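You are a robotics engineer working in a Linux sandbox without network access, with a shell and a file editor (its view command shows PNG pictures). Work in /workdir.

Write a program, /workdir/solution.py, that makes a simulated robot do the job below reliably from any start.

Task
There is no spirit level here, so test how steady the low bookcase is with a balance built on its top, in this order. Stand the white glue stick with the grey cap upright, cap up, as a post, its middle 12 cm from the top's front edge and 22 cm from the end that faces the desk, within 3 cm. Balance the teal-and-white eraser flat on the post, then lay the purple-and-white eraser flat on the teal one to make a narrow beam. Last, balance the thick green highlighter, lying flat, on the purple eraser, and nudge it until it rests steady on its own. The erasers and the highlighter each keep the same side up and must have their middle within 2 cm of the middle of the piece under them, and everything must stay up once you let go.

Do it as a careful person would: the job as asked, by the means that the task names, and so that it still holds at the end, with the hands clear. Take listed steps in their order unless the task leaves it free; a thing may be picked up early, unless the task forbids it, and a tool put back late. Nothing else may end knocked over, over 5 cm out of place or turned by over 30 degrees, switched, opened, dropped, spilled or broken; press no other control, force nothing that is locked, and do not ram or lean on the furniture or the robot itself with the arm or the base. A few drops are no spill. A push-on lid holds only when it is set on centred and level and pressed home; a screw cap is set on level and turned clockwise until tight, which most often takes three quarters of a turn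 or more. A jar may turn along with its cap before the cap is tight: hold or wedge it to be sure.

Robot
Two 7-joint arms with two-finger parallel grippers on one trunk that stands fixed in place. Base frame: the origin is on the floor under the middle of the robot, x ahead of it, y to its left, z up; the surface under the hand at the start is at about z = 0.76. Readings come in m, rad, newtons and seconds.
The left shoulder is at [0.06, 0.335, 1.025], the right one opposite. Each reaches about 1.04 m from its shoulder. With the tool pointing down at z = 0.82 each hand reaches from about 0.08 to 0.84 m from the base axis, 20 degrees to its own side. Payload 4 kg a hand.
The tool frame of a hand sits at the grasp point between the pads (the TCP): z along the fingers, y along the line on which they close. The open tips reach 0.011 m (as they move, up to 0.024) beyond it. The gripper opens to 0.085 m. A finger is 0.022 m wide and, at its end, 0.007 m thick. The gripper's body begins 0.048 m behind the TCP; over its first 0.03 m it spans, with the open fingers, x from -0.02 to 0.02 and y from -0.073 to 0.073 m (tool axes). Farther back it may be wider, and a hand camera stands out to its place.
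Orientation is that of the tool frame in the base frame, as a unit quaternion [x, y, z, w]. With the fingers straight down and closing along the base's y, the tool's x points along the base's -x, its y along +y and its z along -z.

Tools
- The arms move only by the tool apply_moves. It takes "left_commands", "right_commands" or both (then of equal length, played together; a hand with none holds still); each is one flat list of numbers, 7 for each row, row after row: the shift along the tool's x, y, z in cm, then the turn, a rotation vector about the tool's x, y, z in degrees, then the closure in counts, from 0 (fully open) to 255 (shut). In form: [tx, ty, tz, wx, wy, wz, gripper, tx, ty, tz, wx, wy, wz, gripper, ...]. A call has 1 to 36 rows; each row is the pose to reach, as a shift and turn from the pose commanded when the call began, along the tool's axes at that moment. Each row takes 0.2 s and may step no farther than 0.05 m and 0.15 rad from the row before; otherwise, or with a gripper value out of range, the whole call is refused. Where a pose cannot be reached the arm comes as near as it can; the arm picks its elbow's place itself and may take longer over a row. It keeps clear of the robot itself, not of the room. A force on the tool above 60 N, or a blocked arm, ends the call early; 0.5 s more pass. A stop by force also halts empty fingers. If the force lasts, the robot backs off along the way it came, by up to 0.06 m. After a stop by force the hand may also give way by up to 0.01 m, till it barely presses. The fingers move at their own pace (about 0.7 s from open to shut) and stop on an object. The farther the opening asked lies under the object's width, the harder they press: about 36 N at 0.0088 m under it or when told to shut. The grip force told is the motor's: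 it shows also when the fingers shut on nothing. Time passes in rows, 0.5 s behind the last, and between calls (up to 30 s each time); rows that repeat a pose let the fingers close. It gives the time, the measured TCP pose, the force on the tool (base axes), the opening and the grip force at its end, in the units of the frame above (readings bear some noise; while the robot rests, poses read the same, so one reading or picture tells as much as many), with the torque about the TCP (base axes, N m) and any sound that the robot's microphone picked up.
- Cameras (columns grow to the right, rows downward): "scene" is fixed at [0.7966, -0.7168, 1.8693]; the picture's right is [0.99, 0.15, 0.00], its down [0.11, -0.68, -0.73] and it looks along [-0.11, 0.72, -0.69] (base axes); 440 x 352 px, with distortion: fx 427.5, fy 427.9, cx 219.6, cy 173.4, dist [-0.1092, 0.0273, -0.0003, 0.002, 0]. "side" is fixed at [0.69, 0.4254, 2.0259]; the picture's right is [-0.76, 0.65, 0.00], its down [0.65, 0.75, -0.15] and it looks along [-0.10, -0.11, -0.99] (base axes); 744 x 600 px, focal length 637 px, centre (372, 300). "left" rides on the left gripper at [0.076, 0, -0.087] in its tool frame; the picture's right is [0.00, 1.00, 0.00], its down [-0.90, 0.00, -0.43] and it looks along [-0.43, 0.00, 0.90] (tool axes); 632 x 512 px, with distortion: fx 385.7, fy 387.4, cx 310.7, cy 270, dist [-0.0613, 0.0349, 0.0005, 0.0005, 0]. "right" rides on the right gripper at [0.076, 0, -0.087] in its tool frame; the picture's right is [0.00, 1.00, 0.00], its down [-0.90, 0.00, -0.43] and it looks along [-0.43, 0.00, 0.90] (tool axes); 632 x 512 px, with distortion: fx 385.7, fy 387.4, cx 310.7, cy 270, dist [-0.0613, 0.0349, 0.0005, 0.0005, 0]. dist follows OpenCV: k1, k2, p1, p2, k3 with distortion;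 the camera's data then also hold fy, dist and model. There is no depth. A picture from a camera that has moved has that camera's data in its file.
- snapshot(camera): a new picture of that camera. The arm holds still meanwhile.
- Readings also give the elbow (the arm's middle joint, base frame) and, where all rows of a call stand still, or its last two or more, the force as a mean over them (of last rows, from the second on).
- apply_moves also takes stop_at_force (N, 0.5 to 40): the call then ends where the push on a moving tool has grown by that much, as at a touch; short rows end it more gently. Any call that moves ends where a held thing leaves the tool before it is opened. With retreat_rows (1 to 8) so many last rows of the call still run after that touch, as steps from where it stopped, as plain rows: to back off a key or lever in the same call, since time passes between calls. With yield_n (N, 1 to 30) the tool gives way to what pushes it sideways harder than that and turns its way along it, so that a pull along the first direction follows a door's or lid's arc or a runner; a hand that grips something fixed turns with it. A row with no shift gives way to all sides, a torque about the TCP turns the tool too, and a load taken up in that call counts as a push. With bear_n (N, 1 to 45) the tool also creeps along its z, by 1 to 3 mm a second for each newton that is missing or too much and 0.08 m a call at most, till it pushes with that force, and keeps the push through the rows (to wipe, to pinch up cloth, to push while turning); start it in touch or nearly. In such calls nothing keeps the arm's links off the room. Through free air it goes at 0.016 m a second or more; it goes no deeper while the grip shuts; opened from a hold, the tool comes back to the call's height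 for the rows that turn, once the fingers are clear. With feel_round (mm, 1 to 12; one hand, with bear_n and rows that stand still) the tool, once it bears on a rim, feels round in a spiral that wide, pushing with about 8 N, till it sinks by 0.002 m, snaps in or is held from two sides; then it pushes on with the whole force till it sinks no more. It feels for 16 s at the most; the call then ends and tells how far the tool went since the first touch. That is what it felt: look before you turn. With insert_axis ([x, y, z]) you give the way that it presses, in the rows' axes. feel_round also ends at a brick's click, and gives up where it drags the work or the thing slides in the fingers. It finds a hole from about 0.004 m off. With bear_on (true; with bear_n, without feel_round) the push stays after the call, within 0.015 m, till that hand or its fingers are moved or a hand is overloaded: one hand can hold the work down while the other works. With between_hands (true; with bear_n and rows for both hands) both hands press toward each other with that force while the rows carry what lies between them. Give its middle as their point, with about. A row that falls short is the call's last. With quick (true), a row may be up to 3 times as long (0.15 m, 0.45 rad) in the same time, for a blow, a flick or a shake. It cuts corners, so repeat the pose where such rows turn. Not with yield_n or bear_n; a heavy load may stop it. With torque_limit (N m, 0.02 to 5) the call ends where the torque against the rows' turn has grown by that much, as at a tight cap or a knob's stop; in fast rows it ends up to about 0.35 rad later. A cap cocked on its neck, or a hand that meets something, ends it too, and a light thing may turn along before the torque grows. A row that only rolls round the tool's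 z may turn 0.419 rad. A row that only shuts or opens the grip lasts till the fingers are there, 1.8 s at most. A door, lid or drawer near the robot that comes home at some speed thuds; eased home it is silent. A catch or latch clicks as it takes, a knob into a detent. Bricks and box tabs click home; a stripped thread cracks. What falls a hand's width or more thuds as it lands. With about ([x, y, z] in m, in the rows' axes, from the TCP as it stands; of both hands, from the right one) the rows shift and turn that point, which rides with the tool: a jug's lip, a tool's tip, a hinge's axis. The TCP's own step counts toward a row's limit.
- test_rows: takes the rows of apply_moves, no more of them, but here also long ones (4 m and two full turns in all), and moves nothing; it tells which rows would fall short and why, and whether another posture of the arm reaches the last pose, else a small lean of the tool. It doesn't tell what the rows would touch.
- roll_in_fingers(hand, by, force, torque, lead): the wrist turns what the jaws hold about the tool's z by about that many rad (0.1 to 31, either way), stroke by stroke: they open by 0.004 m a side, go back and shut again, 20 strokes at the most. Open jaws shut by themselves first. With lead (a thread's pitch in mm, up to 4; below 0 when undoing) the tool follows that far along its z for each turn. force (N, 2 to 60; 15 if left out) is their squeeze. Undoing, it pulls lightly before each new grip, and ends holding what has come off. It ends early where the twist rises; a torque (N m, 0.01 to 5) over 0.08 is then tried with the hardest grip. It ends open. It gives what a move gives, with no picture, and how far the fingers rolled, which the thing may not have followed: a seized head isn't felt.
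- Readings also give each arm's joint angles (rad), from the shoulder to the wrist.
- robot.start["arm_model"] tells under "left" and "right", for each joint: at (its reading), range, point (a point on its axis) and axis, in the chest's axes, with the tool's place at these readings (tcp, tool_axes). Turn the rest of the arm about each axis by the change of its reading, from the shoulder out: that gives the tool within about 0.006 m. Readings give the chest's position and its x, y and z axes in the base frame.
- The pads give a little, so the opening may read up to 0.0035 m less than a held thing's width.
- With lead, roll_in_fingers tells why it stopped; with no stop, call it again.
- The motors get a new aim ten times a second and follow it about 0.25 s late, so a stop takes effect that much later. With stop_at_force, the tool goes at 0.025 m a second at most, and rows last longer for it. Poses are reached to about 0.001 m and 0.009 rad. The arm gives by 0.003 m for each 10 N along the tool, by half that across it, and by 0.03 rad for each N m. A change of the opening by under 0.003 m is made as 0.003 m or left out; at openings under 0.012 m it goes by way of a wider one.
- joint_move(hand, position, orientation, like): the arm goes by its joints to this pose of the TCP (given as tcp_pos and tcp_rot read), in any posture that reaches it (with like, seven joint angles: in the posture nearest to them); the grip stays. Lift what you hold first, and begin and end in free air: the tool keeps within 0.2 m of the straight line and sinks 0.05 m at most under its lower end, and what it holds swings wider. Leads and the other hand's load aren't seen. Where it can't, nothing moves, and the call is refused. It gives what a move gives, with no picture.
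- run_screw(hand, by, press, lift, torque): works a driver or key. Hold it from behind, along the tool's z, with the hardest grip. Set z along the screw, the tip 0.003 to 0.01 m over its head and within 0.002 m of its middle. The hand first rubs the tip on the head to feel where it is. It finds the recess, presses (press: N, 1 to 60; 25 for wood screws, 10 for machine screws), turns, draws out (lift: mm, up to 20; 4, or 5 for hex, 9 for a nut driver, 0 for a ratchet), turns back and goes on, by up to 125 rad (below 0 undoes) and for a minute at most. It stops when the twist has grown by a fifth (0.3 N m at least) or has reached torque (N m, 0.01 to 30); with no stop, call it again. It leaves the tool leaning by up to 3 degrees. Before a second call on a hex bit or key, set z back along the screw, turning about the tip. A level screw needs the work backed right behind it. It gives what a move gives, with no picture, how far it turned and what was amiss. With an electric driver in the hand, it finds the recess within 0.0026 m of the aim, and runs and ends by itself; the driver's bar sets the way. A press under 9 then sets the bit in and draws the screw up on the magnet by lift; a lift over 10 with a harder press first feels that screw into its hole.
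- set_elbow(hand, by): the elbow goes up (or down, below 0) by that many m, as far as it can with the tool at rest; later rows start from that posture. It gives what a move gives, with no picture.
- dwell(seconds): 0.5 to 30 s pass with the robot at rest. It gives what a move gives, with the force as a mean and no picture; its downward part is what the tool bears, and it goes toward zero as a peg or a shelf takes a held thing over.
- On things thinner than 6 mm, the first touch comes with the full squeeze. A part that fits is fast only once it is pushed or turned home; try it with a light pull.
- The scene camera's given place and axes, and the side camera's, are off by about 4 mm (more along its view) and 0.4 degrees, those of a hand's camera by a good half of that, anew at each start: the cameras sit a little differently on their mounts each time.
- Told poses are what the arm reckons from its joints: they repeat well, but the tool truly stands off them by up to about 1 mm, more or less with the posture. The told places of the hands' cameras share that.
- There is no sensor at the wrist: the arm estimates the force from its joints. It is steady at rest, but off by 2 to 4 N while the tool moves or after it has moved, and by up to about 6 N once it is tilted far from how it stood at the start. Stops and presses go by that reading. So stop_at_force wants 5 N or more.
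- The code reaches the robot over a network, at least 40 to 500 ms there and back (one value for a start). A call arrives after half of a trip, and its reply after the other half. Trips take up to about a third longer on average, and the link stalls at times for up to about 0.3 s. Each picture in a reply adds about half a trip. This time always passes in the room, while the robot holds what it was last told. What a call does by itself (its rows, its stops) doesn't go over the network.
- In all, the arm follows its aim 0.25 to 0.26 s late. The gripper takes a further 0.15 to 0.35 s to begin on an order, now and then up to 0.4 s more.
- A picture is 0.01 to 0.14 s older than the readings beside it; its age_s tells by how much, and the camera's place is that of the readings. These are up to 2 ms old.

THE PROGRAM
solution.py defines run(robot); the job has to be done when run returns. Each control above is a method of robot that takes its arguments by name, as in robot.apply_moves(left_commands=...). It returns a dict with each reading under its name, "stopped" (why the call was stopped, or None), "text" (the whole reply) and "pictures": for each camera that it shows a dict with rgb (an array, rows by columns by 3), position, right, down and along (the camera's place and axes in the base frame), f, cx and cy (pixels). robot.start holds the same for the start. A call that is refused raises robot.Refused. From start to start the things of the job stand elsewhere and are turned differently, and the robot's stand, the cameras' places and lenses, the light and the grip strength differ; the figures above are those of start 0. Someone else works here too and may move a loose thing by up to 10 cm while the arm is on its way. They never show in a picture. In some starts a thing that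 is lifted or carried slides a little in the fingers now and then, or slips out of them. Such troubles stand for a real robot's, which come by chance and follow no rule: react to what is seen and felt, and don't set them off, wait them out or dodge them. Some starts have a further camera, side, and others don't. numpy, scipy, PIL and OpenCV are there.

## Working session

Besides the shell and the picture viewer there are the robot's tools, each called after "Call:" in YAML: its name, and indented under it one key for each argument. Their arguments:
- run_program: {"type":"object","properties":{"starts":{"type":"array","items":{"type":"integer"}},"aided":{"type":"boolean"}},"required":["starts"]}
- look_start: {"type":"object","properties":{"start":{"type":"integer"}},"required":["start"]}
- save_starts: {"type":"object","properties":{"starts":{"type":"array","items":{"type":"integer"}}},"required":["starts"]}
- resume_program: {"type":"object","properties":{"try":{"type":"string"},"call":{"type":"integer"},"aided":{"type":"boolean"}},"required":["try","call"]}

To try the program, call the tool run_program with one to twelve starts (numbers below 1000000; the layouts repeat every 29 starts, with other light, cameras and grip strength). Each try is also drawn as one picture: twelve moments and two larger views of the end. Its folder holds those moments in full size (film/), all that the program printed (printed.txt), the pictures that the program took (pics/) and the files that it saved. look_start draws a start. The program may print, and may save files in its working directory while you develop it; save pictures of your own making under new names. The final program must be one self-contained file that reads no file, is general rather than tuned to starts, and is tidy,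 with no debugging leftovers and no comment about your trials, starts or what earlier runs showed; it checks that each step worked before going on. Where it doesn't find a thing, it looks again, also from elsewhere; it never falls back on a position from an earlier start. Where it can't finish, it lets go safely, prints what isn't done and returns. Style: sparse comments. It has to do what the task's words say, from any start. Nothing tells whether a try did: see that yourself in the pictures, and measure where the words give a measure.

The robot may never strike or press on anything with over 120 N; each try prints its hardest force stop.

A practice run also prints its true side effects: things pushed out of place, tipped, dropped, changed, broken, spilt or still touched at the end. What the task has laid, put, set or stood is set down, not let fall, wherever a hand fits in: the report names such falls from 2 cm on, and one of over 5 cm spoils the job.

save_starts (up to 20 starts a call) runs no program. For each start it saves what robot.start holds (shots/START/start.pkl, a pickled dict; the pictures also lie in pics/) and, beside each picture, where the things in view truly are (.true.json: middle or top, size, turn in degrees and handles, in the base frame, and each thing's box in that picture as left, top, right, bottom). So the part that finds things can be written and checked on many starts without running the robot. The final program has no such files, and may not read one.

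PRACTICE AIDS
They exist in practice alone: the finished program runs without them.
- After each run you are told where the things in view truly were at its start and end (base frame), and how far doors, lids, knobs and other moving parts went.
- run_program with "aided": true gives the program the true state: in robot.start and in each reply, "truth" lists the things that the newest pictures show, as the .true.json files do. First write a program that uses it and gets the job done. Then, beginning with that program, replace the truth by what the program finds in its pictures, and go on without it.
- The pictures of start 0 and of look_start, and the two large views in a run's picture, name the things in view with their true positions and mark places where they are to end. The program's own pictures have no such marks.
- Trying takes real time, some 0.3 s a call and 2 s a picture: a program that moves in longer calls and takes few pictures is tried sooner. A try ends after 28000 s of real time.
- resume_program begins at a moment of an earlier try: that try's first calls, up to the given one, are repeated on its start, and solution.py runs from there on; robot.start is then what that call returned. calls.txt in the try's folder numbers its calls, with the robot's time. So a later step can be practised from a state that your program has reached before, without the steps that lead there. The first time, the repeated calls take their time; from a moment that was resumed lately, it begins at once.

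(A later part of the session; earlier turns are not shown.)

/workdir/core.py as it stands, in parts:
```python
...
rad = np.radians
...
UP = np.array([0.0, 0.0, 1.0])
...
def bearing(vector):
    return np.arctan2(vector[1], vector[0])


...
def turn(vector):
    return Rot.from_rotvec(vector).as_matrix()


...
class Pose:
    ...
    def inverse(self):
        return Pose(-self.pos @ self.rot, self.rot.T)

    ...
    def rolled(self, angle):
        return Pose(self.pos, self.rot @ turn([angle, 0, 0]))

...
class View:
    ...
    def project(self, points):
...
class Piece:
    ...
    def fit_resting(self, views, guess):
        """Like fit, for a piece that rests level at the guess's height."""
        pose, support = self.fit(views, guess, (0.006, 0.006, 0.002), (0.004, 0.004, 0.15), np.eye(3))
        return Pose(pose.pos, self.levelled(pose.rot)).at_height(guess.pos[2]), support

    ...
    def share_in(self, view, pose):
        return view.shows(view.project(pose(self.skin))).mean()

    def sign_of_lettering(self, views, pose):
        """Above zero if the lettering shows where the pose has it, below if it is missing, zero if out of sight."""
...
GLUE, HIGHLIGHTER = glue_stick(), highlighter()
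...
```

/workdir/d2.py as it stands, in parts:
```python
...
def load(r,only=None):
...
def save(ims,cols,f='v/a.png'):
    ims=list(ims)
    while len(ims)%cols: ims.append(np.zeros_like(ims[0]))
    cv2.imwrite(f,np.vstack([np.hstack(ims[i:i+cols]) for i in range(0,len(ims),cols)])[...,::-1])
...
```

Call:
run_program:
  starts: [100,101,102,103,104,105,106,107,108,109,110,111]

```text
start 100: the program ran to its end; ended at 260 s after 190 calls; force stops 0; side effects: none; picture: runs/019_start100/film.png
truly, at the start (base frame, m): glue stick middle [0.908, 0.094, 0.948], turned -81.0 degrees; low bookcase top top [0.838, 0.37, 0.9], turned -90.0 degrees; eraser middle [0.73, 0.38, 0.906], turned -90.0 degrees; eraser middle [0.74, 0.03, 0.906], turned 0.0 degrees; highlighter middle [0.78, 0.1, 0.908], turned 0.0 degrees; mug middle [0.53, -0.2, 0.807], turned -50.0 degrees; code slip middle [0.51, -0.325, 0.761], its own corners [[0.457, -0.355, 0.76], [0.556, -0.365, 0.76], [0.563, -0.295, 0.76], [0.464, -0.285, 0.76]], 100% lying open
truly, at the end (base frame, m): glue stick middle [0.797, 0.201, 0.948], turned -35.0 degrees; low bookcase top top [0.838, 0.37, 0.9], turned -90.0 degrees; eraser middle [0.797, 0.201, 1.003], turned -55.0 degrees; eraser middle [0.797, 0.201, 1.014], turned -55.0 degrees; highlighter middle [0.798, 0.201, 1.028], turned 34.0 degrees; desk fan vanes middle [0.803, 0.58, 1.165], turned to 0.0 degrees (shut 0.0, open 180.0)
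truly, parts that move: desk fan vanes turns from 0 (shut) to 180 (open) degrees: 0 at the start, 0 to 0 on the way, 0 at the end; desk fan speed dial turns from 0 (shut) to 120 (open) degrees: 0 at the start, 0 to 0 on the way, 0 at the end; desk lamp switch slides from 0 (shut) to 2 (open) mm: -0 at the start, -0 to -0 on the way, -0 at the end
The glue stick stands 12.0 cm from the front edge and 22.0 cm from the desk end.
The teal eraser lies 0 mm off the middle of the piece below.
The purple eraser lies 1 mm off the middle of the piece below.
The highlighter lies 2 mm off the middle of the piece below.
[190 260s] END cpu 16

start 101: the program ran to its end; ended at 254 s after 189 calls; force stops 0; side effects: none; picture: runs/019_start101/film.png
truly, at the start (base frame, m): glue stick middle [0.909, 0.29, 0.948], turned 8.0 degrees; low bookcase top top [0.838, 0.37, 0.9], turned -90.0 degrees; eraser middle [0.73, 0.38, 0.906], turned -90.0 degrees; eraser middle [0.74, 0.03, 0.906], turned 0.0 degrees; highlighter middle [0.78, 0.1, 0.908], turned 0.0 degrees; mug middle [0.53, -0.2, 0.807], turned -50.0 degrees; code slip middle [0.51, -0.325, 0.761], its own corners [[0.457, -0.355, 0.76], [0.556, -0.365, 0.76], [0.563, -0.296, 0.76], [0.464, -0.285, 0.76]], 100% lying open
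truly, at the end (base frame, m): glue stick middle [0.798, 0.2, 0.948], turned -4.0 degrees; low bookcase top top [0.838, 0.37, 0.9], turned -90.0 degrees; eraser middle [0.798, 0.201, 1.003], turned -55.0 degrees; eraser middle [0.798, 0.2, 1.014], turned -56.0 degrees; highlighter middle [0.798, 0.202, 1.028], turned 34.0 degrees; desk fan vanes middle [0.803, 0.58, 1.165], turned to 0.0 degrees (shut 0.0, open 180.0)
truly, parts that move: desk fan vanes turns from 0 (shut) to 180 (open) degrees: 0 at the start, 0 to 0 on the way, 0 at the end; desk fan speed dial turns from 0 (shut) to 120 (open) degrees: 0 at the start, 0 to 0 on the way, 0 at the end; desk lamp switch slides from 0 (shut) to 2 (open) mm: -0 at the start, -0 to -0 on the way, -0 at the end
The glue stick stands 12.0 cm from the front edge and 22.0 cm from the desk end.
The teal eraser lies 0 mm off the middle of the piece below.
The purple eraser lies 1 mm off the middle of the piece below.
The highlighter lies 2 mm off the middle of the piece below.
[189 254s] END cpu 16

start 102: the program ran to its end; ended at 234 s after 191 calls; force stops 0; side effects: none; picture: runs/019_start102/film.png
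truly, at the start (base frame, m): glue stick middle [0.855, 0.317, 0.948], turned -93.0 degrees; low bookcase top top [0.838, 0.37, 0.9], turned -90.0 degrees; eraser middle [0.73, 0.38, 0.906], turned -90.0 degrees; eraser middle [0.74, 0.03, 0.906], turned 0.0 degrees; highlighter middle [0.78, 0.1, 0.908], turned 0.0 degrees
truly, at the end (base frame, m): glue stick middle [0.797, 0.199, 0.948], turned -107.0 degrees; low bookcase top top [0.838, 0.37, 0.9], turned -90.0 degrees; eraser middle [0.797, 0.2, 1.003], turned -55.0 degrees; eraser middle [0.797, 0.199, 1.014], turned -55.0 degrees; highlighter middle [0.797, 0.2, 1.028], turned 34.0 degrees; desk fan vanes middle [0.803, 0.58, 1.165], turned to 0.0 degrees (shut 0.0, open 180.0)
truly, parts that move: desk fan vanes turns from 0 (shut) to 180 (open) degrees: 0 at the start, 0 to 0 on the way, 0 at the end; desk fan speed dial turns from 0 (shut) to 120 (open) degrees: 0 at the start, 0 to 0 on the way, 0 at the end; desk lamp switch slides from 0 (shut) to 2 (open) mm: -0 at the start, -0 to -0 on the way, -0 at the end
The glue stick stands 12.0 cm from the front edge and 22.0 cm from the desk end.
The teal eraser lies 1 mm off the middle of the piece below.
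The purple eraser lies 1 mm off the middle of the piece below.
The highlighter lies 1 mm off the middle of the piece below.
[191 234s] END cpu 15

start 103: the program ran to its end; ended at 1594 s after 1015 calls; force stops 0; side effects: none; picture: runs/019_start103/film.png
truly, at the start (base frame, m): glue stick middle [0.93, 0.258, 0.948], turned -83.0 degrees; low bookcase top top [0.838, 0.37, 0.9], turned -90.0 degrees; eraser middle [0.73, 0.38, 0.906], turned -90.0 degrees; eraser middle [0.74, 0.03, 0.906], turned 0.0 degrees; highlighter middle [0.78, 0.1, 0.908], turned 0.0 degrees; mug middle [0.53, -0.2, 0.807], turned -50.0 degrees
truly, at the end (base frame, m): glue stick middle [0.797, 0.202, 0.948], turned -48.0 degrees; low bookcase top top [0.838, 0.37, 0.9], turned -90.0 degrees; eraser middle [0.796, 0.202, 1.003], turned -55.0 degrees; eraser middle [0.797, 0.202, 1.014], turned -55.0 degrees; highlighter middle [0.797, 0.203, 1.028], turned 34.0 degrees; desk fan vanes middle [0.803, 0.58, 1.165], turned to 0.0 degrees (shut 0.0, open 180.0)
truly, parts that move: desk fan vanes turns from 0 (shut) to 180 (open) degrees: 0 at the start, 0 to 0 on the way, 0 at the end; desk fan speed dial turns from 0 (shut) to 120 (open) degrees: 0 at the start, 0 to 0 on the way, 0 at the end; desk lamp switch slides from 0 (shut) to 2 (open) mm: -0 at the start, -0 to -0 on the way, -0 at the end
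Setback: the highlighter is not where it was.
The glue stick stands 11.9 cm from the front edge and 22.1 cm from the desk end.
The teal eraser lies 0 mm off the middle of the piece below.
The purple eraser lies 1 mm off the middle of the piece below.
The highlighter lies 1 mm off the middle of the piece below.
[1015 1594s] END cpu 66

start 104: the program ran to its end; ended at 252 s after 189 calls; force stops 0; side effects: none; picture: runs/019_start104/film.png
truly, at the start (base frame, m): glue stick middle [0.771, 0.353, 0.948], turned -38.0 degrees; low bookcase top top [0.838, 0.37, 0.9], turned -90.0 degrees; eraser middle [0.73, 0.38, 0.906], turned -90.0 degrees; eraser middle [0.74, 0.03, 0.906], turned 0.0 degrees; highlighter middle [0.78, 0.1, 0.908], turned 0.0 degrees; mug middle [0.53, -0.2, 0.807], turned -50.0 degrees; code slip middle [0.51, -0.325, 0.761], its own corners [[0.457, -0.355, 0.76], [0.556, -0.365, 0.76], [0.563, -0.295, 0.76], [0.464, -0.285, 0.76]], 100% lying open
truly, at the end (base frame, m): glue stick middle [0.796, 0.2, 0.948], turned -40.0 degrees; low bookcase top top [0.838, 0.37, 0.9], turned -90.0 degrees; eraser middle [0.796, 0.201, 1.003], turned -56.0 degrees; eraser middle [0.796, 0.2, 1.014], turned -56.0 degrees; highlighter middle [0.795, 0.201, 1.028], turned 34.0 degrees; desk fan vanes middle [0.803, 0.58, 1.165], turned to 0.0 degrees (shut 0.0, open 180.0)
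truly, parts that move: desk fan vanes turns from 0 (shut) to 180 (open) degrees: 0 at the start, 0 to 0 on the way, 0 at the end; desk fan speed dial turns from 0 (shut) to 120 (open) degrees: 0 at the start, 0 to 0 on the way, 0 at the end; desk lamp switch slides from 0 (shut) to 2 (open) mm: -0 at the start, -0 to -0 on the way, -0 at the end
The glue stick stands 11.9 cm from the front edge and 22.0 cm from the desk end.
The teal eraser lies 0 mm off the middle of the piece below.
The purple eraser lies 1 mm off the middle of the piece below.
The highlighter lies 1 mm off the middle of the piece below.
[189 252s] END cpu 15

start 105: the program ran to its end; ended at 247 s after 190 calls; force stops 0; side effects: none; picture: runs/019_start105/film.png
truly, at the start (base frame, m): glue stick middle [0.944, 0.171, 0.948], turned 55.0 degrees; low bookcase top top [0.838, 0.37, 0.9], turned -90.0 degrees; eraser middle [0.73, 0.38, 0.906], turned -90.0 degrees; eraser middle [0.74, 0.03, 0.906], turned 0.0 degrees; highlighter middle [0.78, 0.1, 0.908], turned 0.0 degrees; mug middle [0.53, -0.2, 0.807], turned -50.0 degrees
truly, at the end (base frame, m): glue stick middle [0.798, 0.201, 0.948], turned 81.0 degrees; low bookcase top top [0.838, 0.37, 0.9], turned -90.0 degrees; eraser middle [0.797, 0.201, 1.003], turned -55.0 degrees; eraser middle [0.796, 0.2, 1.014], turned -56.0 degrees; highlighter middle [0.798, 0.202, 1.028], turned 34.0 degrees; desk fan vanes middle [0.803, 0.58, 1.165], turned to 0.0 degrees (shut 0.0, open 180.0)
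truly, parts that move: desk fan vanes turns from 0 (shut) to 180 (open) degrees: 0 at the start, 0 to 0 on the way, 0 at the end; desk fan speed dial turns from 0 (shut) to 120 (open) degrees: 0 at the start, 0 to 0 on the way, 0 at the end; desk lamp switch slides from 0 (shut) to 2 (open) mm: -0 at the start, -0 to -0 on the way, -0 at the end
The glue stick stands 12.0 cm from the front edge and 22.1 cm from the desk end.
The teal eraser lies 1 mm off the middle of the piece below.
The purple eraser lies 1 mm off the middle of the piece below.
The highlighter lies 2 mm off the middle of the piece below.
[190 247s] END cpu 16

start 106: the program ran to its end; ended at 274 s after 201 calls; force stops 0; side effects: none; picture: runs/019_start106/film.png
truly, at the start (base frame, m): glue stick middle [0.699, 0.148, 0.948], turned -162.0 degrees; low bookcase top top [0.838, 0.37, 0.9], turned -90.0 degrees; eraser middle [0.73, 0.38, 0.906], turned -90.0 degrees; eraser middle [0.74, 0.03, 0.906], turned 0.0 degrees; highlighter middle [0.78, 0.1, 0.908], turned 0.0 degrees; mug middle [0.53, -0.2, 0.807], turned -50.0 degrees
truly, at the end (base frame, m): glue stick middle [0.796, 0.2, 0.948], turned -146.0 degrees; low bookcase top top [0.838, 0.37, 0.9], turned -90.0 degrees; eraser middle [0.797, 0.199, 1.003], turned -56.0 degrees; eraser middle [0.795, 0.199, 1.014], turned -56.0 degrees; highlighter middle [0.795, 0.2, 1.028], turned 34.0 degrees; desk fan vanes middle [0.803, 0.58, 1.165], turned to 0.0 degrees (shut 0.0, open 180.0)
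truly, parts that move: desk fan vanes turns from 0 (shut) to 180 (open) degrees: 0 at the start, 0 to 0 on the way, 0 at the end; desk fan speed dial turns from 0 (shut) to 120 (open) degrees: 0 at the start, 0 to 0 on the way, 0 at the end; desk lamp switch slides from 0 (shut) to 2 (open) mm: -0 at the start, -0 to -0 on the way, -0 at the end
Setback: the teal eraser is not where it was.
The glue stick stands 11.9 cm from the front edge and 22.0 cm from the desk end.
The teal eraser lies 1 mm off the middle of the piece below.
The purple eraser lies 2 mm off the middle of the piece below.
The highlighter lies 1 mm off the middle of the piece below.
[201 274s] END cpu 17

start 107: the program ran to its end; ended at 257 s after 199 calls; force stops 0; side effects: none; picture: runs/019_start107/film.png
truly, at the start (base frame, m): glue stick middle [0.879, 0.107, 0.948], turned 38.0 degrees; low bookcase top top [0.838, 0.37, 0.9], turned -90.0 degrees; eraser middle [0.73, 0.38, 0.906], turned -90.0 degrees; eraser middle [0.74, 0.03, 0.906], turned 0.0 degrees; highlighter middle [0.78, 0.1, 0.908], turned 0.0 degrees; mug middle [0.53, -0.2, 0.807], turned -50.0 degrees; code slip middle [0.51, -0.325, 0.761], its own corners [[0.457, -0.355, 0.76], [0.556, -0.365, 0.76], [0.563, -0.296, 0.76], [0.464, -0.285, 0.76]], 100% lying open
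truly, at the end (base frame, m): glue stick middle [0.797, 0.2, 0.948], turned 39.0 degrees; low bookcase top top [0.838, 0.37, 0.9], turned -90.0 degrees; eraser middle [0.797, 0.201, 1.003], turned -56.0 degrees; eraser middle [0.796, 0.201, 1.014], turned -56.0 degrees; highlighter middle [0.796, 0.2, 1.028], turned 34.0 degrees; desk fan vanes middle [0.803, 0.58, 1.165], turned to 0.0 degrees (shut 0.0, open 180.0)
truly, parts that move: desk fan vanes turns from 0 (shut) to 180 (open) degrees: 0 at the start, 0 to 0 on the way, 0 at the end; desk fan speed dial turns from 0 (shut) to 120 (open) degrees: 0 at the start, 0 to 0 on the way, 0 at the end; desk lamp switch slides from 0 (shut) to 2 (open) mm: -0 at the start, -0 to -0 on the way, -0 at the end
Setback: the teal eraser is not where it was.
The glue stick stands 12.0 cm from the front edge and 22.0 cm from the desk end.
The teal eraser lies 1 mm off the middle of the piece below.
The purple eraser lies 1 mm off the middle of the piece below.
The highlighter lies 1 mm off the middle of the piece below.
[199 257s] END cpu 18

start 108: the program ran to its end; ended at 248 s after 190 calls; force stops 0; side effects: none; picture: runs/019_start108/film.png
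truly, at the start (base frame, m): glue stick middle [0.906, 0.131, 0.948], turned 89.0 degrees; low bookcase top top [0.838, 0.37, 0.9], turned -90.0 degrees; eraser middle [0.73, 0.38, 0.906], turned -90.0 degrees; eraser middle [0.74, 0.03, 0.906], turned 0.0 degrees; highlighter middle [0.78, 0.1, 0.908], turned 0.0 degrees; mug middle [0.53, -0.2, 0.807], turned -50.0 degrees; code slip middle [0.51, -0.325, 0.761], its own corners [[0.457, -0.355, 0.76], [0.556, -0.365, 0.76], [0.563, -0.296, 0.76], [0.464, -0.285, 0.76]], 100% lying open; desk fan vanes middle [0.803, 0.58, 1.165], turned to 0.0 degrees (shut 0.0, open 180.0)
truly, at the end (base frame, m): glue stick middle [0.797, 0.201, 0.948], turned 132.0 degrees; low bookcase top top [0.838, 0.37, 0.9], turned -90.0 degrees; eraser middle [0.796, 0.201, 1.003], turned -56.0 degrees; eraser middle [0.796, 0.201, 1.014], turned -56.0 degrees; highlighter middle [0.797, 0.201, 1.028], turned 33.0 degrees; desk fan vanes middle [0.803, 0.58, 1.165], turned to 0.0 degrees (shut 0.0, open 180.0)
truly, parts that move: desk fan vanes turns from 0 (shut) to 180 (open) degrees: 0 at the start, 0 to 0 on the way, 0 at the end; desk fan speed dial turns from 0 (shut) to 120 (open) degrees: 0 at the start, 0 to 0 on the way, 0 at the end; desk lamp switch slides from 0 (shut) to 2 (open) mm: -0 at the start, -0 to -0 on the way, -0 at the end
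The glue stick stands 12.0 cm from the front edge and 22.0 cm from the desk end.
The teal eraser lies 0 mm off the middle of the piece below.
The purple eraser lies 1 mm off the middle of the piece below.
The highlighter lies 1 mm off the middle of the piece below.
[190 248s] END cpu 17

start 109: the program ran to its end; ended at 263 s after 187 calls; force stops 0; side effects: none; picture: runs/019_start109/film.png
truly, at the start (base frame, m): glue stick middle [0.813, 0.294, 0.948], turned 173.0 degrees; low bookcase top top [0.838, 0.37, 0.9], turned -90.0 degrees; eraser middle [0.73, 0.38, 0.906], turned -90.0 degrees; eraser middle [0.74, 0.03, 0.906], turned 0.0 degrees; highlighter middle [0.78, 0.1, 0.908], turned 0.0 degrees; mug middle [0.53, -0.2, 0.807], turned -50.0 degrees
truly, at the end (base frame, m): glue stick middle [0.8, 0.198, 0.948], turned 161.0 degrees; low bookcase top top [0.838, 0.37, 0.9], turned -90.0 degrees; eraser middle [0.8, 0.197, 1.003], turned -56.0 degrees; eraser middle [0.801, 0.198, 1.014], turned -56.0 degrees; highlighter middle [0.8, 0.198, 1.028], turned 34.0 degrees; desk fan vanes middle [0.803, 0.58, 1.165], turned to 0.0 degrees (shut 0.0, open 180.0)
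truly, parts that move: desk fan vanes turns from 0 (shut) to 180 (open) degrees: 0 at the start, 0 to 0 on the way, 0 at the end; desk fan speed dial turns from 0 (shut) to 120 (open) degrees: 0 at the start, 0 to 0 on the way, 0 at the end; desk lamp switch slides from 0 (shut) to 2 (open) mm: -0 at the start, -0 to -0 on the way, -0 at the end
The glue stick stands 12.1 cm from the front edge and 22.0 cm from the desk end.
The teal eraser lies 1 mm off the middle of the piece below.
The purple eraser lies 0 mm off the middle of the piece below.
The highlighter lies 1 mm off the middle of the piece below.
[187 263s] END cpu 16

start 110: the program ran to its end; ended at 265 s after 217 calls; force stops 0; side effects: none; picture: runs/019_start110/film.png
truly, at the start (base frame, m): glue stick middle [0.94, 0.113, 0.948], turned -162.0 degrees; low bookcase top top [0.838, 0.37, 0.9], turned -90.0 degrees; eraser middle [0.73, 0.38, 0.906], turned -90.0 degrees; eraser middle [0.74, 0.03, 0.906], turned 0.0 degrees; highlighter middle [0.78, 0.1, 0.908], turned 0.0 degrees; mug middle [0.53, -0.2, 0.807], turned -50.0 degrees
truly, at the end (base frame, m): glue stick middle [0.799, 0.2, 0.948], turned -158.0 degrees; low bookcase top top [0.838, 0.37, 0.9], turned -90.0 degrees; eraser middle [0.798, 0.2, 1.003], turned -55.0 degrees; eraser middle [0.798, 0.201, 1.014], turned -56.0 degrees; highlighter middle [0.798, 0.201, 1.028], turned 34.0 degrees; desk fan vanes middle [0.803, 0.58, 1.165], turned to 0.0 degrees (shut 0.0, open 180.0)
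truly, parts that move: desk fan vanes turns from 0 (shut) to 180 (open) degrees: 0 at the start, 0 to 0 on the way, 0 at the end; desk fan speed dial turns from 0 (shut) to 120 (open) degrees: 0 at the start, 0 to 0 on the way, 0 at the end; desk lamp switch slides from 0 (shut) to 2 (open) mm: -0 at the start, -0 to -0 on the way, -0 at the end
Setback: the teal eraser slipped out of the fingers.
The glue stick stands 12.0 cm from the front edge and 22.0 cm from the desk end.
The teal eraser lies 1 mm off the middle of the piece below.
The purple eraser lies 1 mm off the middle of the piece below.
The highlighter lies 1 mm off the middle of the piece below.
[217 265s] END cpu 21

start 111: the program ran to its end; ended at 302 s after 208 calls; force stops 0; side effects: none; picture: runs/019_start111/film.png
truly, at the start (base frame, m): glue stick middle [0.912, 0.241, 0.948], turned 14.0 degrees; low bookcase top top [0.838, 0.37, 0.9], turned -90.0 degrees; eraser middle [0.73, 0.38, 0.906], turned -90.0 degrees; eraser middle [0.74, 0.03, 0.906], turned 0.0 degrees; highlighter middle [0.78, 0.1, 0.908], turned 0.0 degrees; mug middle [0.53, -0.2, 0.807], turned -50.0 degrees
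truly, at the end (base frame, m): glue stick middle [0.797, 0.198, 0.948], turned -21.0 degrees; low bookcase top top [0.838, 0.37, 0.9], turned -90.0 degrees; eraser middle [0.797, 0.199, 1.003], turned -56.0 degrees; eraser middle [0.796, 0.198, 1.014], turned -56.0 degrees; highlighter middle [0.797, 0.198, 1.028], turned 34.0 degrees; desk fan vanes middle [0.803, 0.58, 1.165], turned to 0.0 degrees (shut 0.0, open 180.0)
truly, parts that move: desk fan vanes turns from 0 (shut) to 180 (open) degrees: 0 at the start, 0 to 0 on the way, 0 at the end; desk fan speed dial turns from 0 (shut) to 120 (open) degrees: 0 at the start, 0 to 0 on the way, 0 at the end; desk lamp switch slides from 0 (shut) to 2 (open) mm: -0 at the start, -0 to -0 on the way, -0 at the end
Setback: the purple eraser slipped out of the fingers.
The glue stick stands 12.0 cm from the front edge and 22.0 cm from the desk end.
The teal eraser lies 1 mm off the middle of the piece below.
The purple eraser lies 2 mm off the middle of the piece below.
The highlighter lies 1 mm off the middle of the piece below.
[208 302s] END cpu 17
```

```bash
cd /workdir && grep -E "GRASP|STROKE|TROUBLE|REVIEW|LETGO|STOP|WATCH" runs/019_start103/dbg.txt | cut -c1-190 | sed -n 1,90p
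```

```text
[10 22s] GRASP glue stick True (0.925 0.259 0.954 az -5 tilt 50) 0 55 cpu 0.3
[41 82s] LETGO glue(0.797 0.202 0.948 yaw -97 up 0) J [ 0.7  0.7  0.6  1.   0.4  0.9 -1.1]
[45 88s] REVIEW 1 glue(0.796 0.202 0.948 yaw -60 up 0)
[45 88s] GRASP teal eraser True (0.727 0.381 0.924 az -1 tilt 33) 0 85 cpu 0.2
[87 143s] WATCH teal eraser [0. 0. 0.]
[90 149s] LETGO teal(0.797 0.202 1.003 yaw -55 up 0) J [ 0.6  0.7  0.6  0.9  0.1  1.2 -0.9]
[94 154s] REVIEW 2 glue(0.796 0.203 0.948 yaw -109 up 0) teal(0.796 0.202 1.003 yaw -55 up 0)
[94 154s] GRASP purple eraser True (0.730 0.030 0.928 az 0 tilt 40) 0 52 cpu 0.3
[131 208s] WATCH purple eraser [0. 0. 0.]
[134 214s] LETGO purple(0.796 0.202 1.014 yaw -55 up 0) J [-0.5  0.8 -0.9  1.   0.1  1.   0.8]
[138 220s] REVIEW 3 glue(0.796 0.202 0.948 yaw -112 up 0) teal(0.796 0.202 1.003 yaw -55 up 0) purple(0.796 0.202 1.014 yaw -56 up 0)
[138 220s] GRASP highlighter True (0.770 0.101 0.929 az -0 tilt 40) 0 47 cpu 0.2
[142 227s] TROUBLE approach the highlighter is not where it was
[148 237s] REVIEW 3 glue(0.796 0.203 0.948 yaw -111 up 0) teal(0.796 0.203 1.003 yaw -55 up 0) purple(0.796 0.202 1.014 yaw -56 up 0)
[148 237s] GRASP highlighter True (0.738 0.019 0.929 az -34 tilt 40) 0 47 cpu 0.1
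[150 242s] GRASP highlighter True None None None cpu 0.3
[150 242s] STROKE None None
[150 242s] GRASP highlighter False (0.738 0.018 0.929 az -34 tilt 40) 0 47 cpu 0.1
[181 286s] LETGO hl(0.737 0.051 0.908 yaw -45 up 20) J [-0.1  0.7 -0.8  1.1  0.3  0.8  0.3]
[185 292s] REVIEW 3 glue(0.796 0.203 0.948 yaw -108 up 0) teal(0.796 0.203 1.003 yaw -55 up 0) purple(0.796 0.202 1.014 yaw -56 up 0)
[185 292s] GRASP highlighter True None None None cpu 0.3
[185 292s] STROKE (0.732 0.058 0.947 az -45 tilt 40) [-0.0037 -0.0038  0.    ]
[210 331s] REVIEW 3 glue(0.796 0.202 0.948 yaw -104 up 0) teal(0.796 0.202 1.003 yaw -55 up 0) purple(0.796 0.202 1.014 yaw -56 up 0)
[210 331s] GRASP highlighter True None None None cpu 0.3
[210 331s] STROKE (0.731 0.055 0.947 az -45 tilt 40) [-0.0037 -0.0038  0.    ]
[235 369s] REVIEW 3 glue(0.796 0.202 0.948 yaw -109 up 0) teal(0.796 0.203 1.003 yaw -55 up 0) purple(0.796 0.202 1.014 yaw -56 up 0)
[235 369s] GRASP highlighter True None None None cpu 0.3
[235 369s] STROKE (0.729 0.054 0.947 az -45 tilt 40) [-0.0038 -0.0038  0.    ]
[258 406s] REVIEW 3 glue(0.796 0.202 0.948 yaw -104 up 0) teal(0.796 0.202 1.003 yaw -55 up 0) purple(0.796 0.202 1.014 yaw -56 up 0)
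[258 406s] GRASP highlighter True None None None cpu 0.4
[258 406s] STROKE (0.727 0.052 0.947 az -45 tilt 40) [-0.0038 -0.0038  0.    ]
[282 443s] REVIEW 3 glue(0.796 0.203 0.948 yaw -102 up 0) teal(0.796 0.203 1.003 yaw -55 up 0) purple(0.796 0.202 1.014 yaw -56 up 0)
[282 443s] GRASP highlighter True None None None cpu 0.4
[282 443s] STROKE (0.725 0.050 0.947 az -45 tilt 40) [-0.0038 -0.0038  0.    ]
[307 483s] REVIEW 3 glue(0.796 0.202 0.948 yaw -93 up 0) teal(0.796 0.202 1.003 yaw -55 up 0) purple(0.796 0.202 1.014 yaw -56 up 0)
[307 483s] GRASP highlighter True None None None cpu 0.4
[307 483s] STROKE (0.723 0.048 0.947 az -45 tilt 40) [-0.0038 -0.0037  0.    ]
[332 521s] REVIEW 3 glue(0.796 0.203 0.948 yaw -114 up 0) teal(0.796 0.203 1.003 yaw -55 up 0) purple(0.797 0.202 1.014 yaw -56 up 0)
[332 521s] GRASP highlighter True None None None cpu 0.3
[332 521s] STROKE (0.721 0.046 0.947 az -45 tilt 40) [-0.0038 -0.0037  0.    ]
[356 559s] REVIEW 3 glue(0.796 0.203 0.948 yaw -114 up 0) teal(0.797 0.203 1.003 yaw -55 up 0) purple(0.796 0.202 1.014 yaw -56 up 0)
[356 559s] GRASP highlighter True None None None cpu 0.3
[356 559s] STROKE (0.718 0.044 0.947 az -45 tilt 40) [-0.0038 -0.0037  0.    ]
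[380 596s] REVIEW 3 glue(0.796 0.202 0.948 yaw -106 up 0) teal(0.796 0.202 1.003 yaw -55 up 0) purple(0.796 0.202 1.014 yaw -56 up 0)
[380 596s] GRASP highlighter True None None None cpu 0.4
[380 596s] STROKE (0.716 0.043 0.947 az -45 tilt 40) [-0.0038 -0.0037  0.    ]
[404 634s] REVIEW 3 glue(0.796 0.202 0.948 yaw -112 up 0) teal(0.796 0.202 1.003 yaw -55 up 0) purple(0.796 0.202 1.014 yaw -56 up 0)
[404 634s] GRASP highlighter True None None None cpu 0.3
[404 634s] STROKE (0.714 0.041 0.947 az -45 tilt 40) [-0.0038 -0.0037  0.    ]
[429 672s] REVIEW 3 glue(0.796 0.203 0.948 yaw -106 up 0) teal(0.796 0.203 1.003 yaw -55 up 0) purple(0.796 0.202 1.014 yaw -56 up 0)
[429 672s] GRASP highlighter True None None None cpu 0.3
[429 672s] STROKE (0.713 0.042 0.947 az -45 tilt 40) [-0.0038 -0.0037  0.    ]
[453 710s] REVIEW 3 glue(0.796 0.203 0.948 yaw -107 up 0) teal(0.796 0.203 1.003 yaw -55 up 0) purple(0.797 0.202 1.014 yaw -56 up 0)
[453 710s] GRASP highlighter True None None None cpu 0.3
[453 710s] STROKE (0.711 0.040 0.947 az -46 tilt 40) [-0.0038 -0.0037  0.    ]
[478 750s] REVIEW 3 glue(0.796 0.202 0.948 yaw -113 up 0) teal(0.796 0.203 1.003 yaw -55 up 0) purple(0.796 0.202 1.014 yaw -56 up 0)
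[478 750s] GRASP highlighter True None None None cpu 0.3
[478 750s] STROKE (0.709 0.038 0.947 az -46 tilt 40) [-0.0038 -0.0037  0.    ]
[502 787s] REVIEW 3 glue(0.796 0.203 0.948 yaw -118 up 0) teal(0.796 0.203 1.003 yaw -55 up 0) purple(0.797 0.202 1.014 yaw -56 up 0)
[502 787s] GRASP highlighter True None None None cpu 0.3
[502 787s] STROKE (0.706 0.037 0.947 az -46 tilt 40) [-0.0038 -0.0037  0.    ]
[525 823s] REVIEW 3 glue(0.796 0.203 0.948 yaw -108 up 0) teal(0.796 0.203 1.003 yaw -55 up 0) purple(0.796 0.202 1.014 yaw -56 up 0)
[525 823s] GRASP highlighter True None None None cpu 0.3
[525 823s] STROKE None None
[525 823s] GRASP highlighter False (0.701 0.036 0.929 az -46 tilt 40) 0 47 cpu 0.1
[527 828s] GRASP highlighter False (0.701 0.036 0.929 az -46 tilt 40) 0 47 cpu 0.1
[558 870s] LETGO hl(0.737 0.052 0.908 yaw -45 up 160) J [-0.2  0.8 -1.   1.1  0.5  0.9  0.2]
[562 876s] REVIEW 3 glue(0.796 0.203 0.948 yaw -108 up 0) teal(0.796 0.203 1.003 yaw -55 up 0) purple(0.796 0.202 1.014 yaw -56 up 0)
[562 876s] GRASP highlighter True None None None cpu 0.3
[562 876s] STROKE (0.729 0.055 0.947 az -45 tilt 40) [ 0.013   0.0129 -0.    ]
[588 918s] REVIEW 3 glue(0.796 0.203 0.948 yaw -107 up 0) teal(0.796 0.203 1.003 yaw -55 up 0) purple(0.796 0.202 1.014 yaw -56 up 0)
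[588 918s] GRASP highlighter True None None None cpu 0.2
[588 918s] STROKE (0.736 0.062 0.947 az -45 tilt 40) [ 0.013  0.013 -0.   ]
[615 967s] REVIEW 3 glue(0.796 0.203 0.948 yaw -117 up 0) teal(0.796 0.202 1.003 yaw -55 up 0) purple(0.796 0.202 1.014 yaw -56 up 0)
[615 967s] GRASP highlighter True None None None cpu 0.3
[615 967s] STROKE (0.743 0.070 0.947 az -45 tilt 40) [ 0.0129  0.0131 -0.    ]
[639 1006s] REVIEW 3 glue(0.796 0.202 0.948 yaw -113 up 0) teal(0.796 0.202 1.003 yaw -55 up 0) purple(0.796 0.202 1.014 yaw -56 up 0)
[639 1006s] GRASP highlighter True None None None cpu 0.3
[639 1006s] STROKE (0.748 0.076 0.947 az -44 tilt 40) [ 0.0128  0.0131 -0.    ]
[664 1044s] REVIEW 3 glue(0.796 0.202 0.948 yaw -102 up 0) teal(0.796 0.202 1.003 yaw -55 up 0) purple(0.796 0.202 1.014 yaw -56 up 0)
[664 1044s] GRASP highlighter True None None None cpu 0.3
[664 1044s] STROKE (0.755 0.084 0.947 az -44 tilt 40) [ 0.0128  0.0132 -0.    ]
[689 1083s] REVIEW 3 glue(0.796 0.202 0.948 yaw -109 up 0) teal(0.796 0.203 1.003 yaw -55 up 0) purple(0.796 0.202 1.014 yaw -56 up 0)
[689 1083s] GRASP highlighter True None None None cpu 0.4
[689 1083s] STROKE (0.762 0.092 0.947 az -44 tilt 40) [ 0.0127  0.0133 -0.    ]
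[715 1123s] REVIEW 3 glue(0.796 0.203 0.948 yaw -102 up 0) teal(0.796 0.202 1.003 yaw -55 up 0) purple(0.796 0.202 1.014 yaw -56 up 0)
[715 1123s] GRASP highlighter True None None None cpu 0.4
[715 1123s] STROKE (0.764 0.101 0.945 az -43 tilt 50) [ 0.0126  0.0134 -0.    ]
[740 1163s] REVIEW 3 glue(0.796 0.202 0.948 yaw -102 up 0) teal(0.796 0.202 1.003 yaw -55 up 0) purple(0.796 0.202 1.014 yaw -56 up 0)
[740 1163s] GRASP highlighter True None None None cpu 0.5
```

```bash
cd /workdir && grep -E "GRASP|STROKE|TROUBLE|LETGO|STOP|WATCH" runs/019_start103/dbg.txt | cut -c1-150 | sed -n 68,100p; grep LOOSE runs/019_start103/dbg.txt | grep -o "^\[[0-9]* \|hl([^)]*)" | paste -s -d' ' | sed 's/hl(//g; s/0.908 //g' | cut -c1-5000
```

```text
[774 1214s] STROKE (0.730 0.049 0.947 az -0 tilt 40) [ 0.      0.0184 -0.    ]
[799 1253s] GRASP highlighter True None None None cpu 0.3
[799 1253s] STROKE (0.730 0.059 0.947 az 0 tilt 40) [-0.0001  0.0184  0.    ]
[823 1292s] GRASP highlighter True None None None cpu 0.3
[823 1292s] STROKE (0.731 0.069 0.947 az 1 tilt 40) [-0.0002  0.0184  0.    ]
[848 1330s] GRASP highlighter True None None None cpu 0.4
[848 1330s] STROKE (0.729 0.079 0.947 az 1 tilt 40) [-0.0003  0.0184  0.    ]
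[872 1368s] GRASP highlighter True None None None cpu 0.3
[872 1368s] STROKE (0.729 0.089 0.947 az 1 tilt 40) [-0.0005  0.0184  0.    ]
[897 1407s] GRASP highlighter True None None None cpu 0.3
[897 1407s] STROKE (0.728 0.100 0.947 az 2 tilt 40) [-0.0006  0.0184  0.    ]
[921 1445s] GRASP highlighter True None None None cpu 0.3
[921 1445s] STROKE (0.727 0.110 0.947 az 2 tilt 40) [-0.0007  0.0183  0.    ]
[947 1486s] GRASP highlighter True None None None cpu 0.4
[947 1486s] STROKE (0.725 0.127 0.947 az 3 tilt 40) [ 0.0004 -0.0095 -0.    ]
[970 1522s] GRASP highlighter True (0.723 0.120 0.929 az 2 tilt 40) 0 47 cpu 0.1
[1002 1569s] WATCH highlighter [ 0.0122 -0.0179  0.0001]
[1005 1574s] LETGO hl(0.797 0.203 1.029 yaw 34 up 4) J [ 0.6  0.8  0.5  0.8  0.3  1.1 -1. ]
[12  0.780 0.101 yaw 0 up 0) [14  0.780 0.101 yaw 0 up 0) [17  0.780 0.101 yaw 0 up 0) [45  0.780 0.101 yaw 0 up 0) [45  0.780 0.101 yaw -0 up 0) [47  0.780 0.101 yaw -0 up 0) [49  0.780 0.101 yaw -0 up 0) [52  0.780 0.101 yaw -0 up 0) [94  0.780 0.101 yaw -0 up 0) [94  0.779 0.101 yaw -0 up 0) [96  0.779 0.101 yaw -0 up 0) [98  0.779 0.099 yaw 0 up 6) [101  0.779 0.099 yaw 0 up 8) [138  0.779 0.099 yaw 0 up 8) [138  0.779 0.101 yaw -0 up 8) [140  0.780 0.100 yaw 0 up 2) [142  [148  0.775 -0.007 yaw 146 up 0) [148  0.746 0.013 yaw -34 up 0) [150  0.746 0.013 yaw -34 up 18) [152  0.746 0.013 yaw -34 up 20) [154  0.746 0.012 yaw -34 up 20) [157  0.746 0.012 yaw -34 up 22) [185  0.737 0.051 yaw -45 up 20) [185  0.737 0.052 yaw -45 up 20) [187  0.737 0.052 yaw -45 up 20) [189  0.737 0.052 yaw -45 up 20) [192  0.737 0.052 yaw -45 up 20) [210  0.735 0.050 yaw -45 up 20) [210  0.736 0.049 yaw -45 up 20) [212  0.736 0.049 yaw -45 up 20) [214  0.736 0.049 yaw -45 up 20) [217  0.736 0.049 yaw -45 up 20) [235  0.734 0.047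 yaw -45 up 20) [235  0.733 0.047 yaw -45 up 20) [237  0.733 0.047 yaw -45 up 20) [239  0.733 0.047 yaw -45 up 20) [242  0.733 0.047 yaw -45 up 20) [258  0.731 0.046 yaw -45 up 20) [258  0.732 0.045 yaw -45 up 20) [260  0.732 0.045 yaw -45 up 20) [262  0.732 0.045 yaw -45 up 20) [265  0.732 0.045 yaw -45 up 20) [282  0.730 0.044 yaw -45 up 20) [282  0.730 0.044 yaw -45 up 20) [284  0.730 0.044 yaw -45 up 20) [286  0.730 0.044 yaw -45 up 20) [289  0.730 0.044 yaw -45 up 20) [307  0.728 0.042 yaw -45 up 20) [307  0.727 0.042 yaw -45 up 20) [309  0.727 0.042 yaw -45 up 20) [311  0.727 0.042 yaw -45 up 20) [314  0.727 0.042 yaw -45 up 20) [332  0.726 0.040 yaw -45 up 20) [332  0.725 0.040 yaw -45 up 20) [334  0.725 0.040 yaw -45 up 20) [336  0.725 0.040 yaw -45 up 20) [339  0.725 0.040 yaw -45 up 20) [356  0.723 0.038 yaw -45 up 20) [356  0.723 0.038 yaw -45 up 20) [358  0.723 0.038 yaw -45 up 20) [360  0.723 0.038 yaw -45 up 20) [363  0.723 0.038 yaw -45 up 20) [380  0.721 0.036 yaw -45 up 20) [380  0.720 0.036 yaw -45 up 20) [382  0.720 0.036 yaw -45 up 20) [384  0.720 0.036 yaw -45 up 20) [387  0.720 0.036 yaw -45 up 20) [404  0.718 0.035 yaw -45 up 20) [404  0.718 0.034 yaw -45 up 20) [406  0.718 0.034 yaw -45 up 20) [408  0.718 0.034 yaw -45 up 20) [411  0.718 0.034 yaw -45 up 20) [429  0.716 0.032 yaw -45 up 20) [429  0.718 0.035 yaw -45 up 20) [431  0.718 0.035 yaw -45 up 20) [433  0.718 0.035 yaw -45 up 20) [436  0.718 0.035 yaw -45 up 20) [453  0.716 0.033 yaw -45 up 20) [453  0.716 0.033 yaw -46 up 20) [455  0.716 0.033 yaw -46 up 20) [457  0.716 0.033 yaw -46 up 20) [460  0.716 0.033 yaw -46 up 20) [478  0.714 0.031 yaw -46 up 20) [478  0.713 0.032 yaw -46 up 20) [480  0.713 0.032 yaw -46 up 20) [482  0.713 0.032 yaw -46 up 20) [485  0.713 0.032 yaw -46 up 20) [502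  0.711 0.030 yaw -46 up 20) [502  0.711 0.031 yaw -46 up 20) [504  0.711 0.031 yaw -46 up 20) [506  0.711 0.031 yaw -46 up 20) [509  0.711 0.031 yaw -46 up 20) [525  0.709 0.029 yaw -46 up 20) [525  0.708 0.029 yaw -46 up 20) [527  0.708 0.029 yaw -46 up 160) [529  0.708 0.029 yaw -46 up 160) [531  0.708 0.029 yaw -46 up 160) [534  0.708 0.029 yaw -46 up 160) [562  0.737 0.052 yaw -45 up 160) [562  0.737 0.053 yaw -45 up 160) [564  0.737 0.053 yaw -45 up 160) [566  0.737 0.053 yaw -45 up 160) [569  0.737 0.053 yaw -45 up 160) [588  0.744 0.059 yaw -45 up 160) [588  0.744 0.060 yaw -45 up 160) [590  0.744 0.060 yaw -45 up 160) [592  0.744 0.060 yaw -45 up 160) [595  0.744 0.060 yaw -45 up 160) [615  0.751 0.067 yaw -45 up 160) [615  0.751 0.068 yaw -45 up 160) [617  0.751 0.068 yaw -45 up 160) [619  0.751 0.068 yaw -45 up 160) [622  0.751 0.068 yaw -45 up 160) [639  0.758 0.075 yaw -45 up 160) [639  0.757 0.074 yaw -44 up 160) [641  0.757 0.074 yaw -44 up 160) [643  0.757 0.074 yaw -44 up 160) [646  0.757 0.074 yaw -44 up 160) [664  0.763 0.081 yaw -44 up 160) [664  0.764 0.082 yaw -44 up 160) [666  0.764 0.082 yaw -44 up 160) [668  0.764 0.082 yaw -44 up 160) [671  0.764 0.082 yaw -44 up 160) [689  0.770 0.088 yaw -44 up 160) [689  0.771 0.090 yaw -44 up 160) [691  0.771 0.090 yaw -44 up 160) [693  0.771 0.090 yaw -44 up 160) [696  0.771 0.090 yaw -44 up 160) [715  0.776 0.095 yaw -43 up 160) [715  0.776 0.096 yaw -43 up 160) [717  0.776 0.096 yaw -43 up 160) [719  0.776 0.096 yaw -43 up 160) [722  0.776 0.096 yaw -43 up 160) [740  0.783 0.103 yaw -43 up 160) [740  0.783 0.104 yaw -43 up 160) [742  0.783 0.104 yaw -43 up 160) [744  0.783 0.103 yaw -43 up 160) [747  0.783 0.103 yaw -43 up 160) [774  0.738 0.052 yaw -0 up 160) [774  0.737 0.054 yaw -0 up 160) [776  0.737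 0.054 yaw -0 up 160) [778  0.737 0.054 yaw -0 up 160) [781  0.737 0.054 yaw -0 up 160) [799  0.737 0.063 yaw -0 up 160) [799  0.737 0.064 yaw 0 up 160) [801  0.737 0.064 yaw 0 up 160) [803  0.737 0.064 yaw 0 up 160) [806  0.737 0.064 yaw 0 up 160) [823  0.737 0.073 yaw 0 up 160) [823  0.738 0.074 yaw 1 up 160) [825  0.738 0.074 yaw 1 up 160) [827  0.738 0.074 yaw 1 up 
```

```bash
cd /workdir && cat > t36.py <<'E'
from d2 import *
ns=[140,148,150,152,154,157,159,185,187,189,192,212,237,260,284,309,358,406,455,527]
V=load('runs/019_start103',lambda l:l['n'] in ns or l['n']-1 in (157,))
ims=[]
for v in V[4:]:
    if 'hl' not in v.where: continue
    pose,sup=HIGHLIGHTER.fit_resting([v],Pose(*v.where['hl']))
    base=Pose(pose.pos,turn(bearing(pose.rot[:,0])*UP))
    s=[HIGHLIGHTER.sign_of_lettering([v],base.rolled(a)) for a in rad(np.arange(-180,180,2))]
    eye=base.inverse()(v.camera.pos)
    print(v.n,v.tag,round(sup,2),round(HIGHLIGHTER.share_in(v,pose),2),np.round(eye,2),'best',np.argmax(s)*2-180,round(max(s),2),round(min(s),2),(np.array(s)!=0).sum())
    px=np.clip(v.project(pose(HIGHLIGHTER.corners)),0,[632,512]); c=(px.min(0)+px.max(0))/2; S=300; z=S/(1.1*(px.max(0)-px.min(0)).max())
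    M=np.array([[z,0,S/2-z*c[0]],[0,z,S/2-z*c[1]]]); im=cv2.warpAffine(v.rgb.astype(np.uint8),M,(S,S),flags=cv2.INTER_CUBIC)
    cv2.putText(im,f'{v.n}',(3,14),0,0.5,(0,255,255),1); ims.append(im)
save(ims,5)
E
python t36.py
```

```text
140 transfer/approach 0.99 1.0 [-0.01 -0.    0.3 ] best 2 0.15 -0.2 49
150 transfer/approach 0.98 1.0 [-0.01  0.    0.3 ] best -18 0.15 -0.21 49
152 transfer/approach 0.98 1.0 [-0.01  0.    0.3 ] best -20 0.15 -0.2 49
154 transfer/approach 0.95 0.98 [-0.01  0.    0.17] best -20 0.17 -0.25 48
157 transfer/approach 0.85 0.91 [-0.01  0.    0.14] best -22 0.24 -0.26 48
159 transfer/grip 0.86 0.73 [-0.01  0.    0.14] best -22 0.25 -0.29 48
185 attempt/inspect 0.93 1.0 [-0.19  0.06  0.3 ] best -180 0.0 0.0 0
187 stroke/approach 0.96 0.12 [-0.01  0.    0.3 ] best -180 0.0 0.0 0
189 stroke/approach 1.0 0.31 [-0.01  0.    0.17] best -180 0.0 0.0 0
192 stroke/approach 0.98 0.34 [-0.01  0.    0.16] best -180 0.0 0.0 0
212 stroke/approach 0.92 0.12 [-0.01  0.    0.3 ] best -180 0.0 0.0 0
237 stroke/approach 0.92 0.12 [-0.01  0.    0.3 ] best -180 0.0 0.0 0
260 stroke/approach 0.92 0.1 [-0.01  0.    0.3 ] best -180 0.0 0.0 0
284 stroke/approach 0.92 0.1 [-0.01  0.    0.3 ] best -180 0.0 0.0 0
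309 stroke/approach 0.92 0.1 [-0.01  0.    0.3 ] best -180 0.0 0.0 0
358 stroke/approach 0.96 0.12 [-0.01  0.    0.3 ] best -180 0.0 0.0 0
406 stroke/approach 0.96 0.12 [-0.01  0.    0.3 ] best -180 0.0 0.0 0
455 stroke/approach 0.92 0.1 [-0.01  0.    0.3 ] best -180 0.0 0.0 0
527 transfer/approach 0.99 1.0 [-0.01  0.    0.3 ] best -180 0.0 -0.21 49
```

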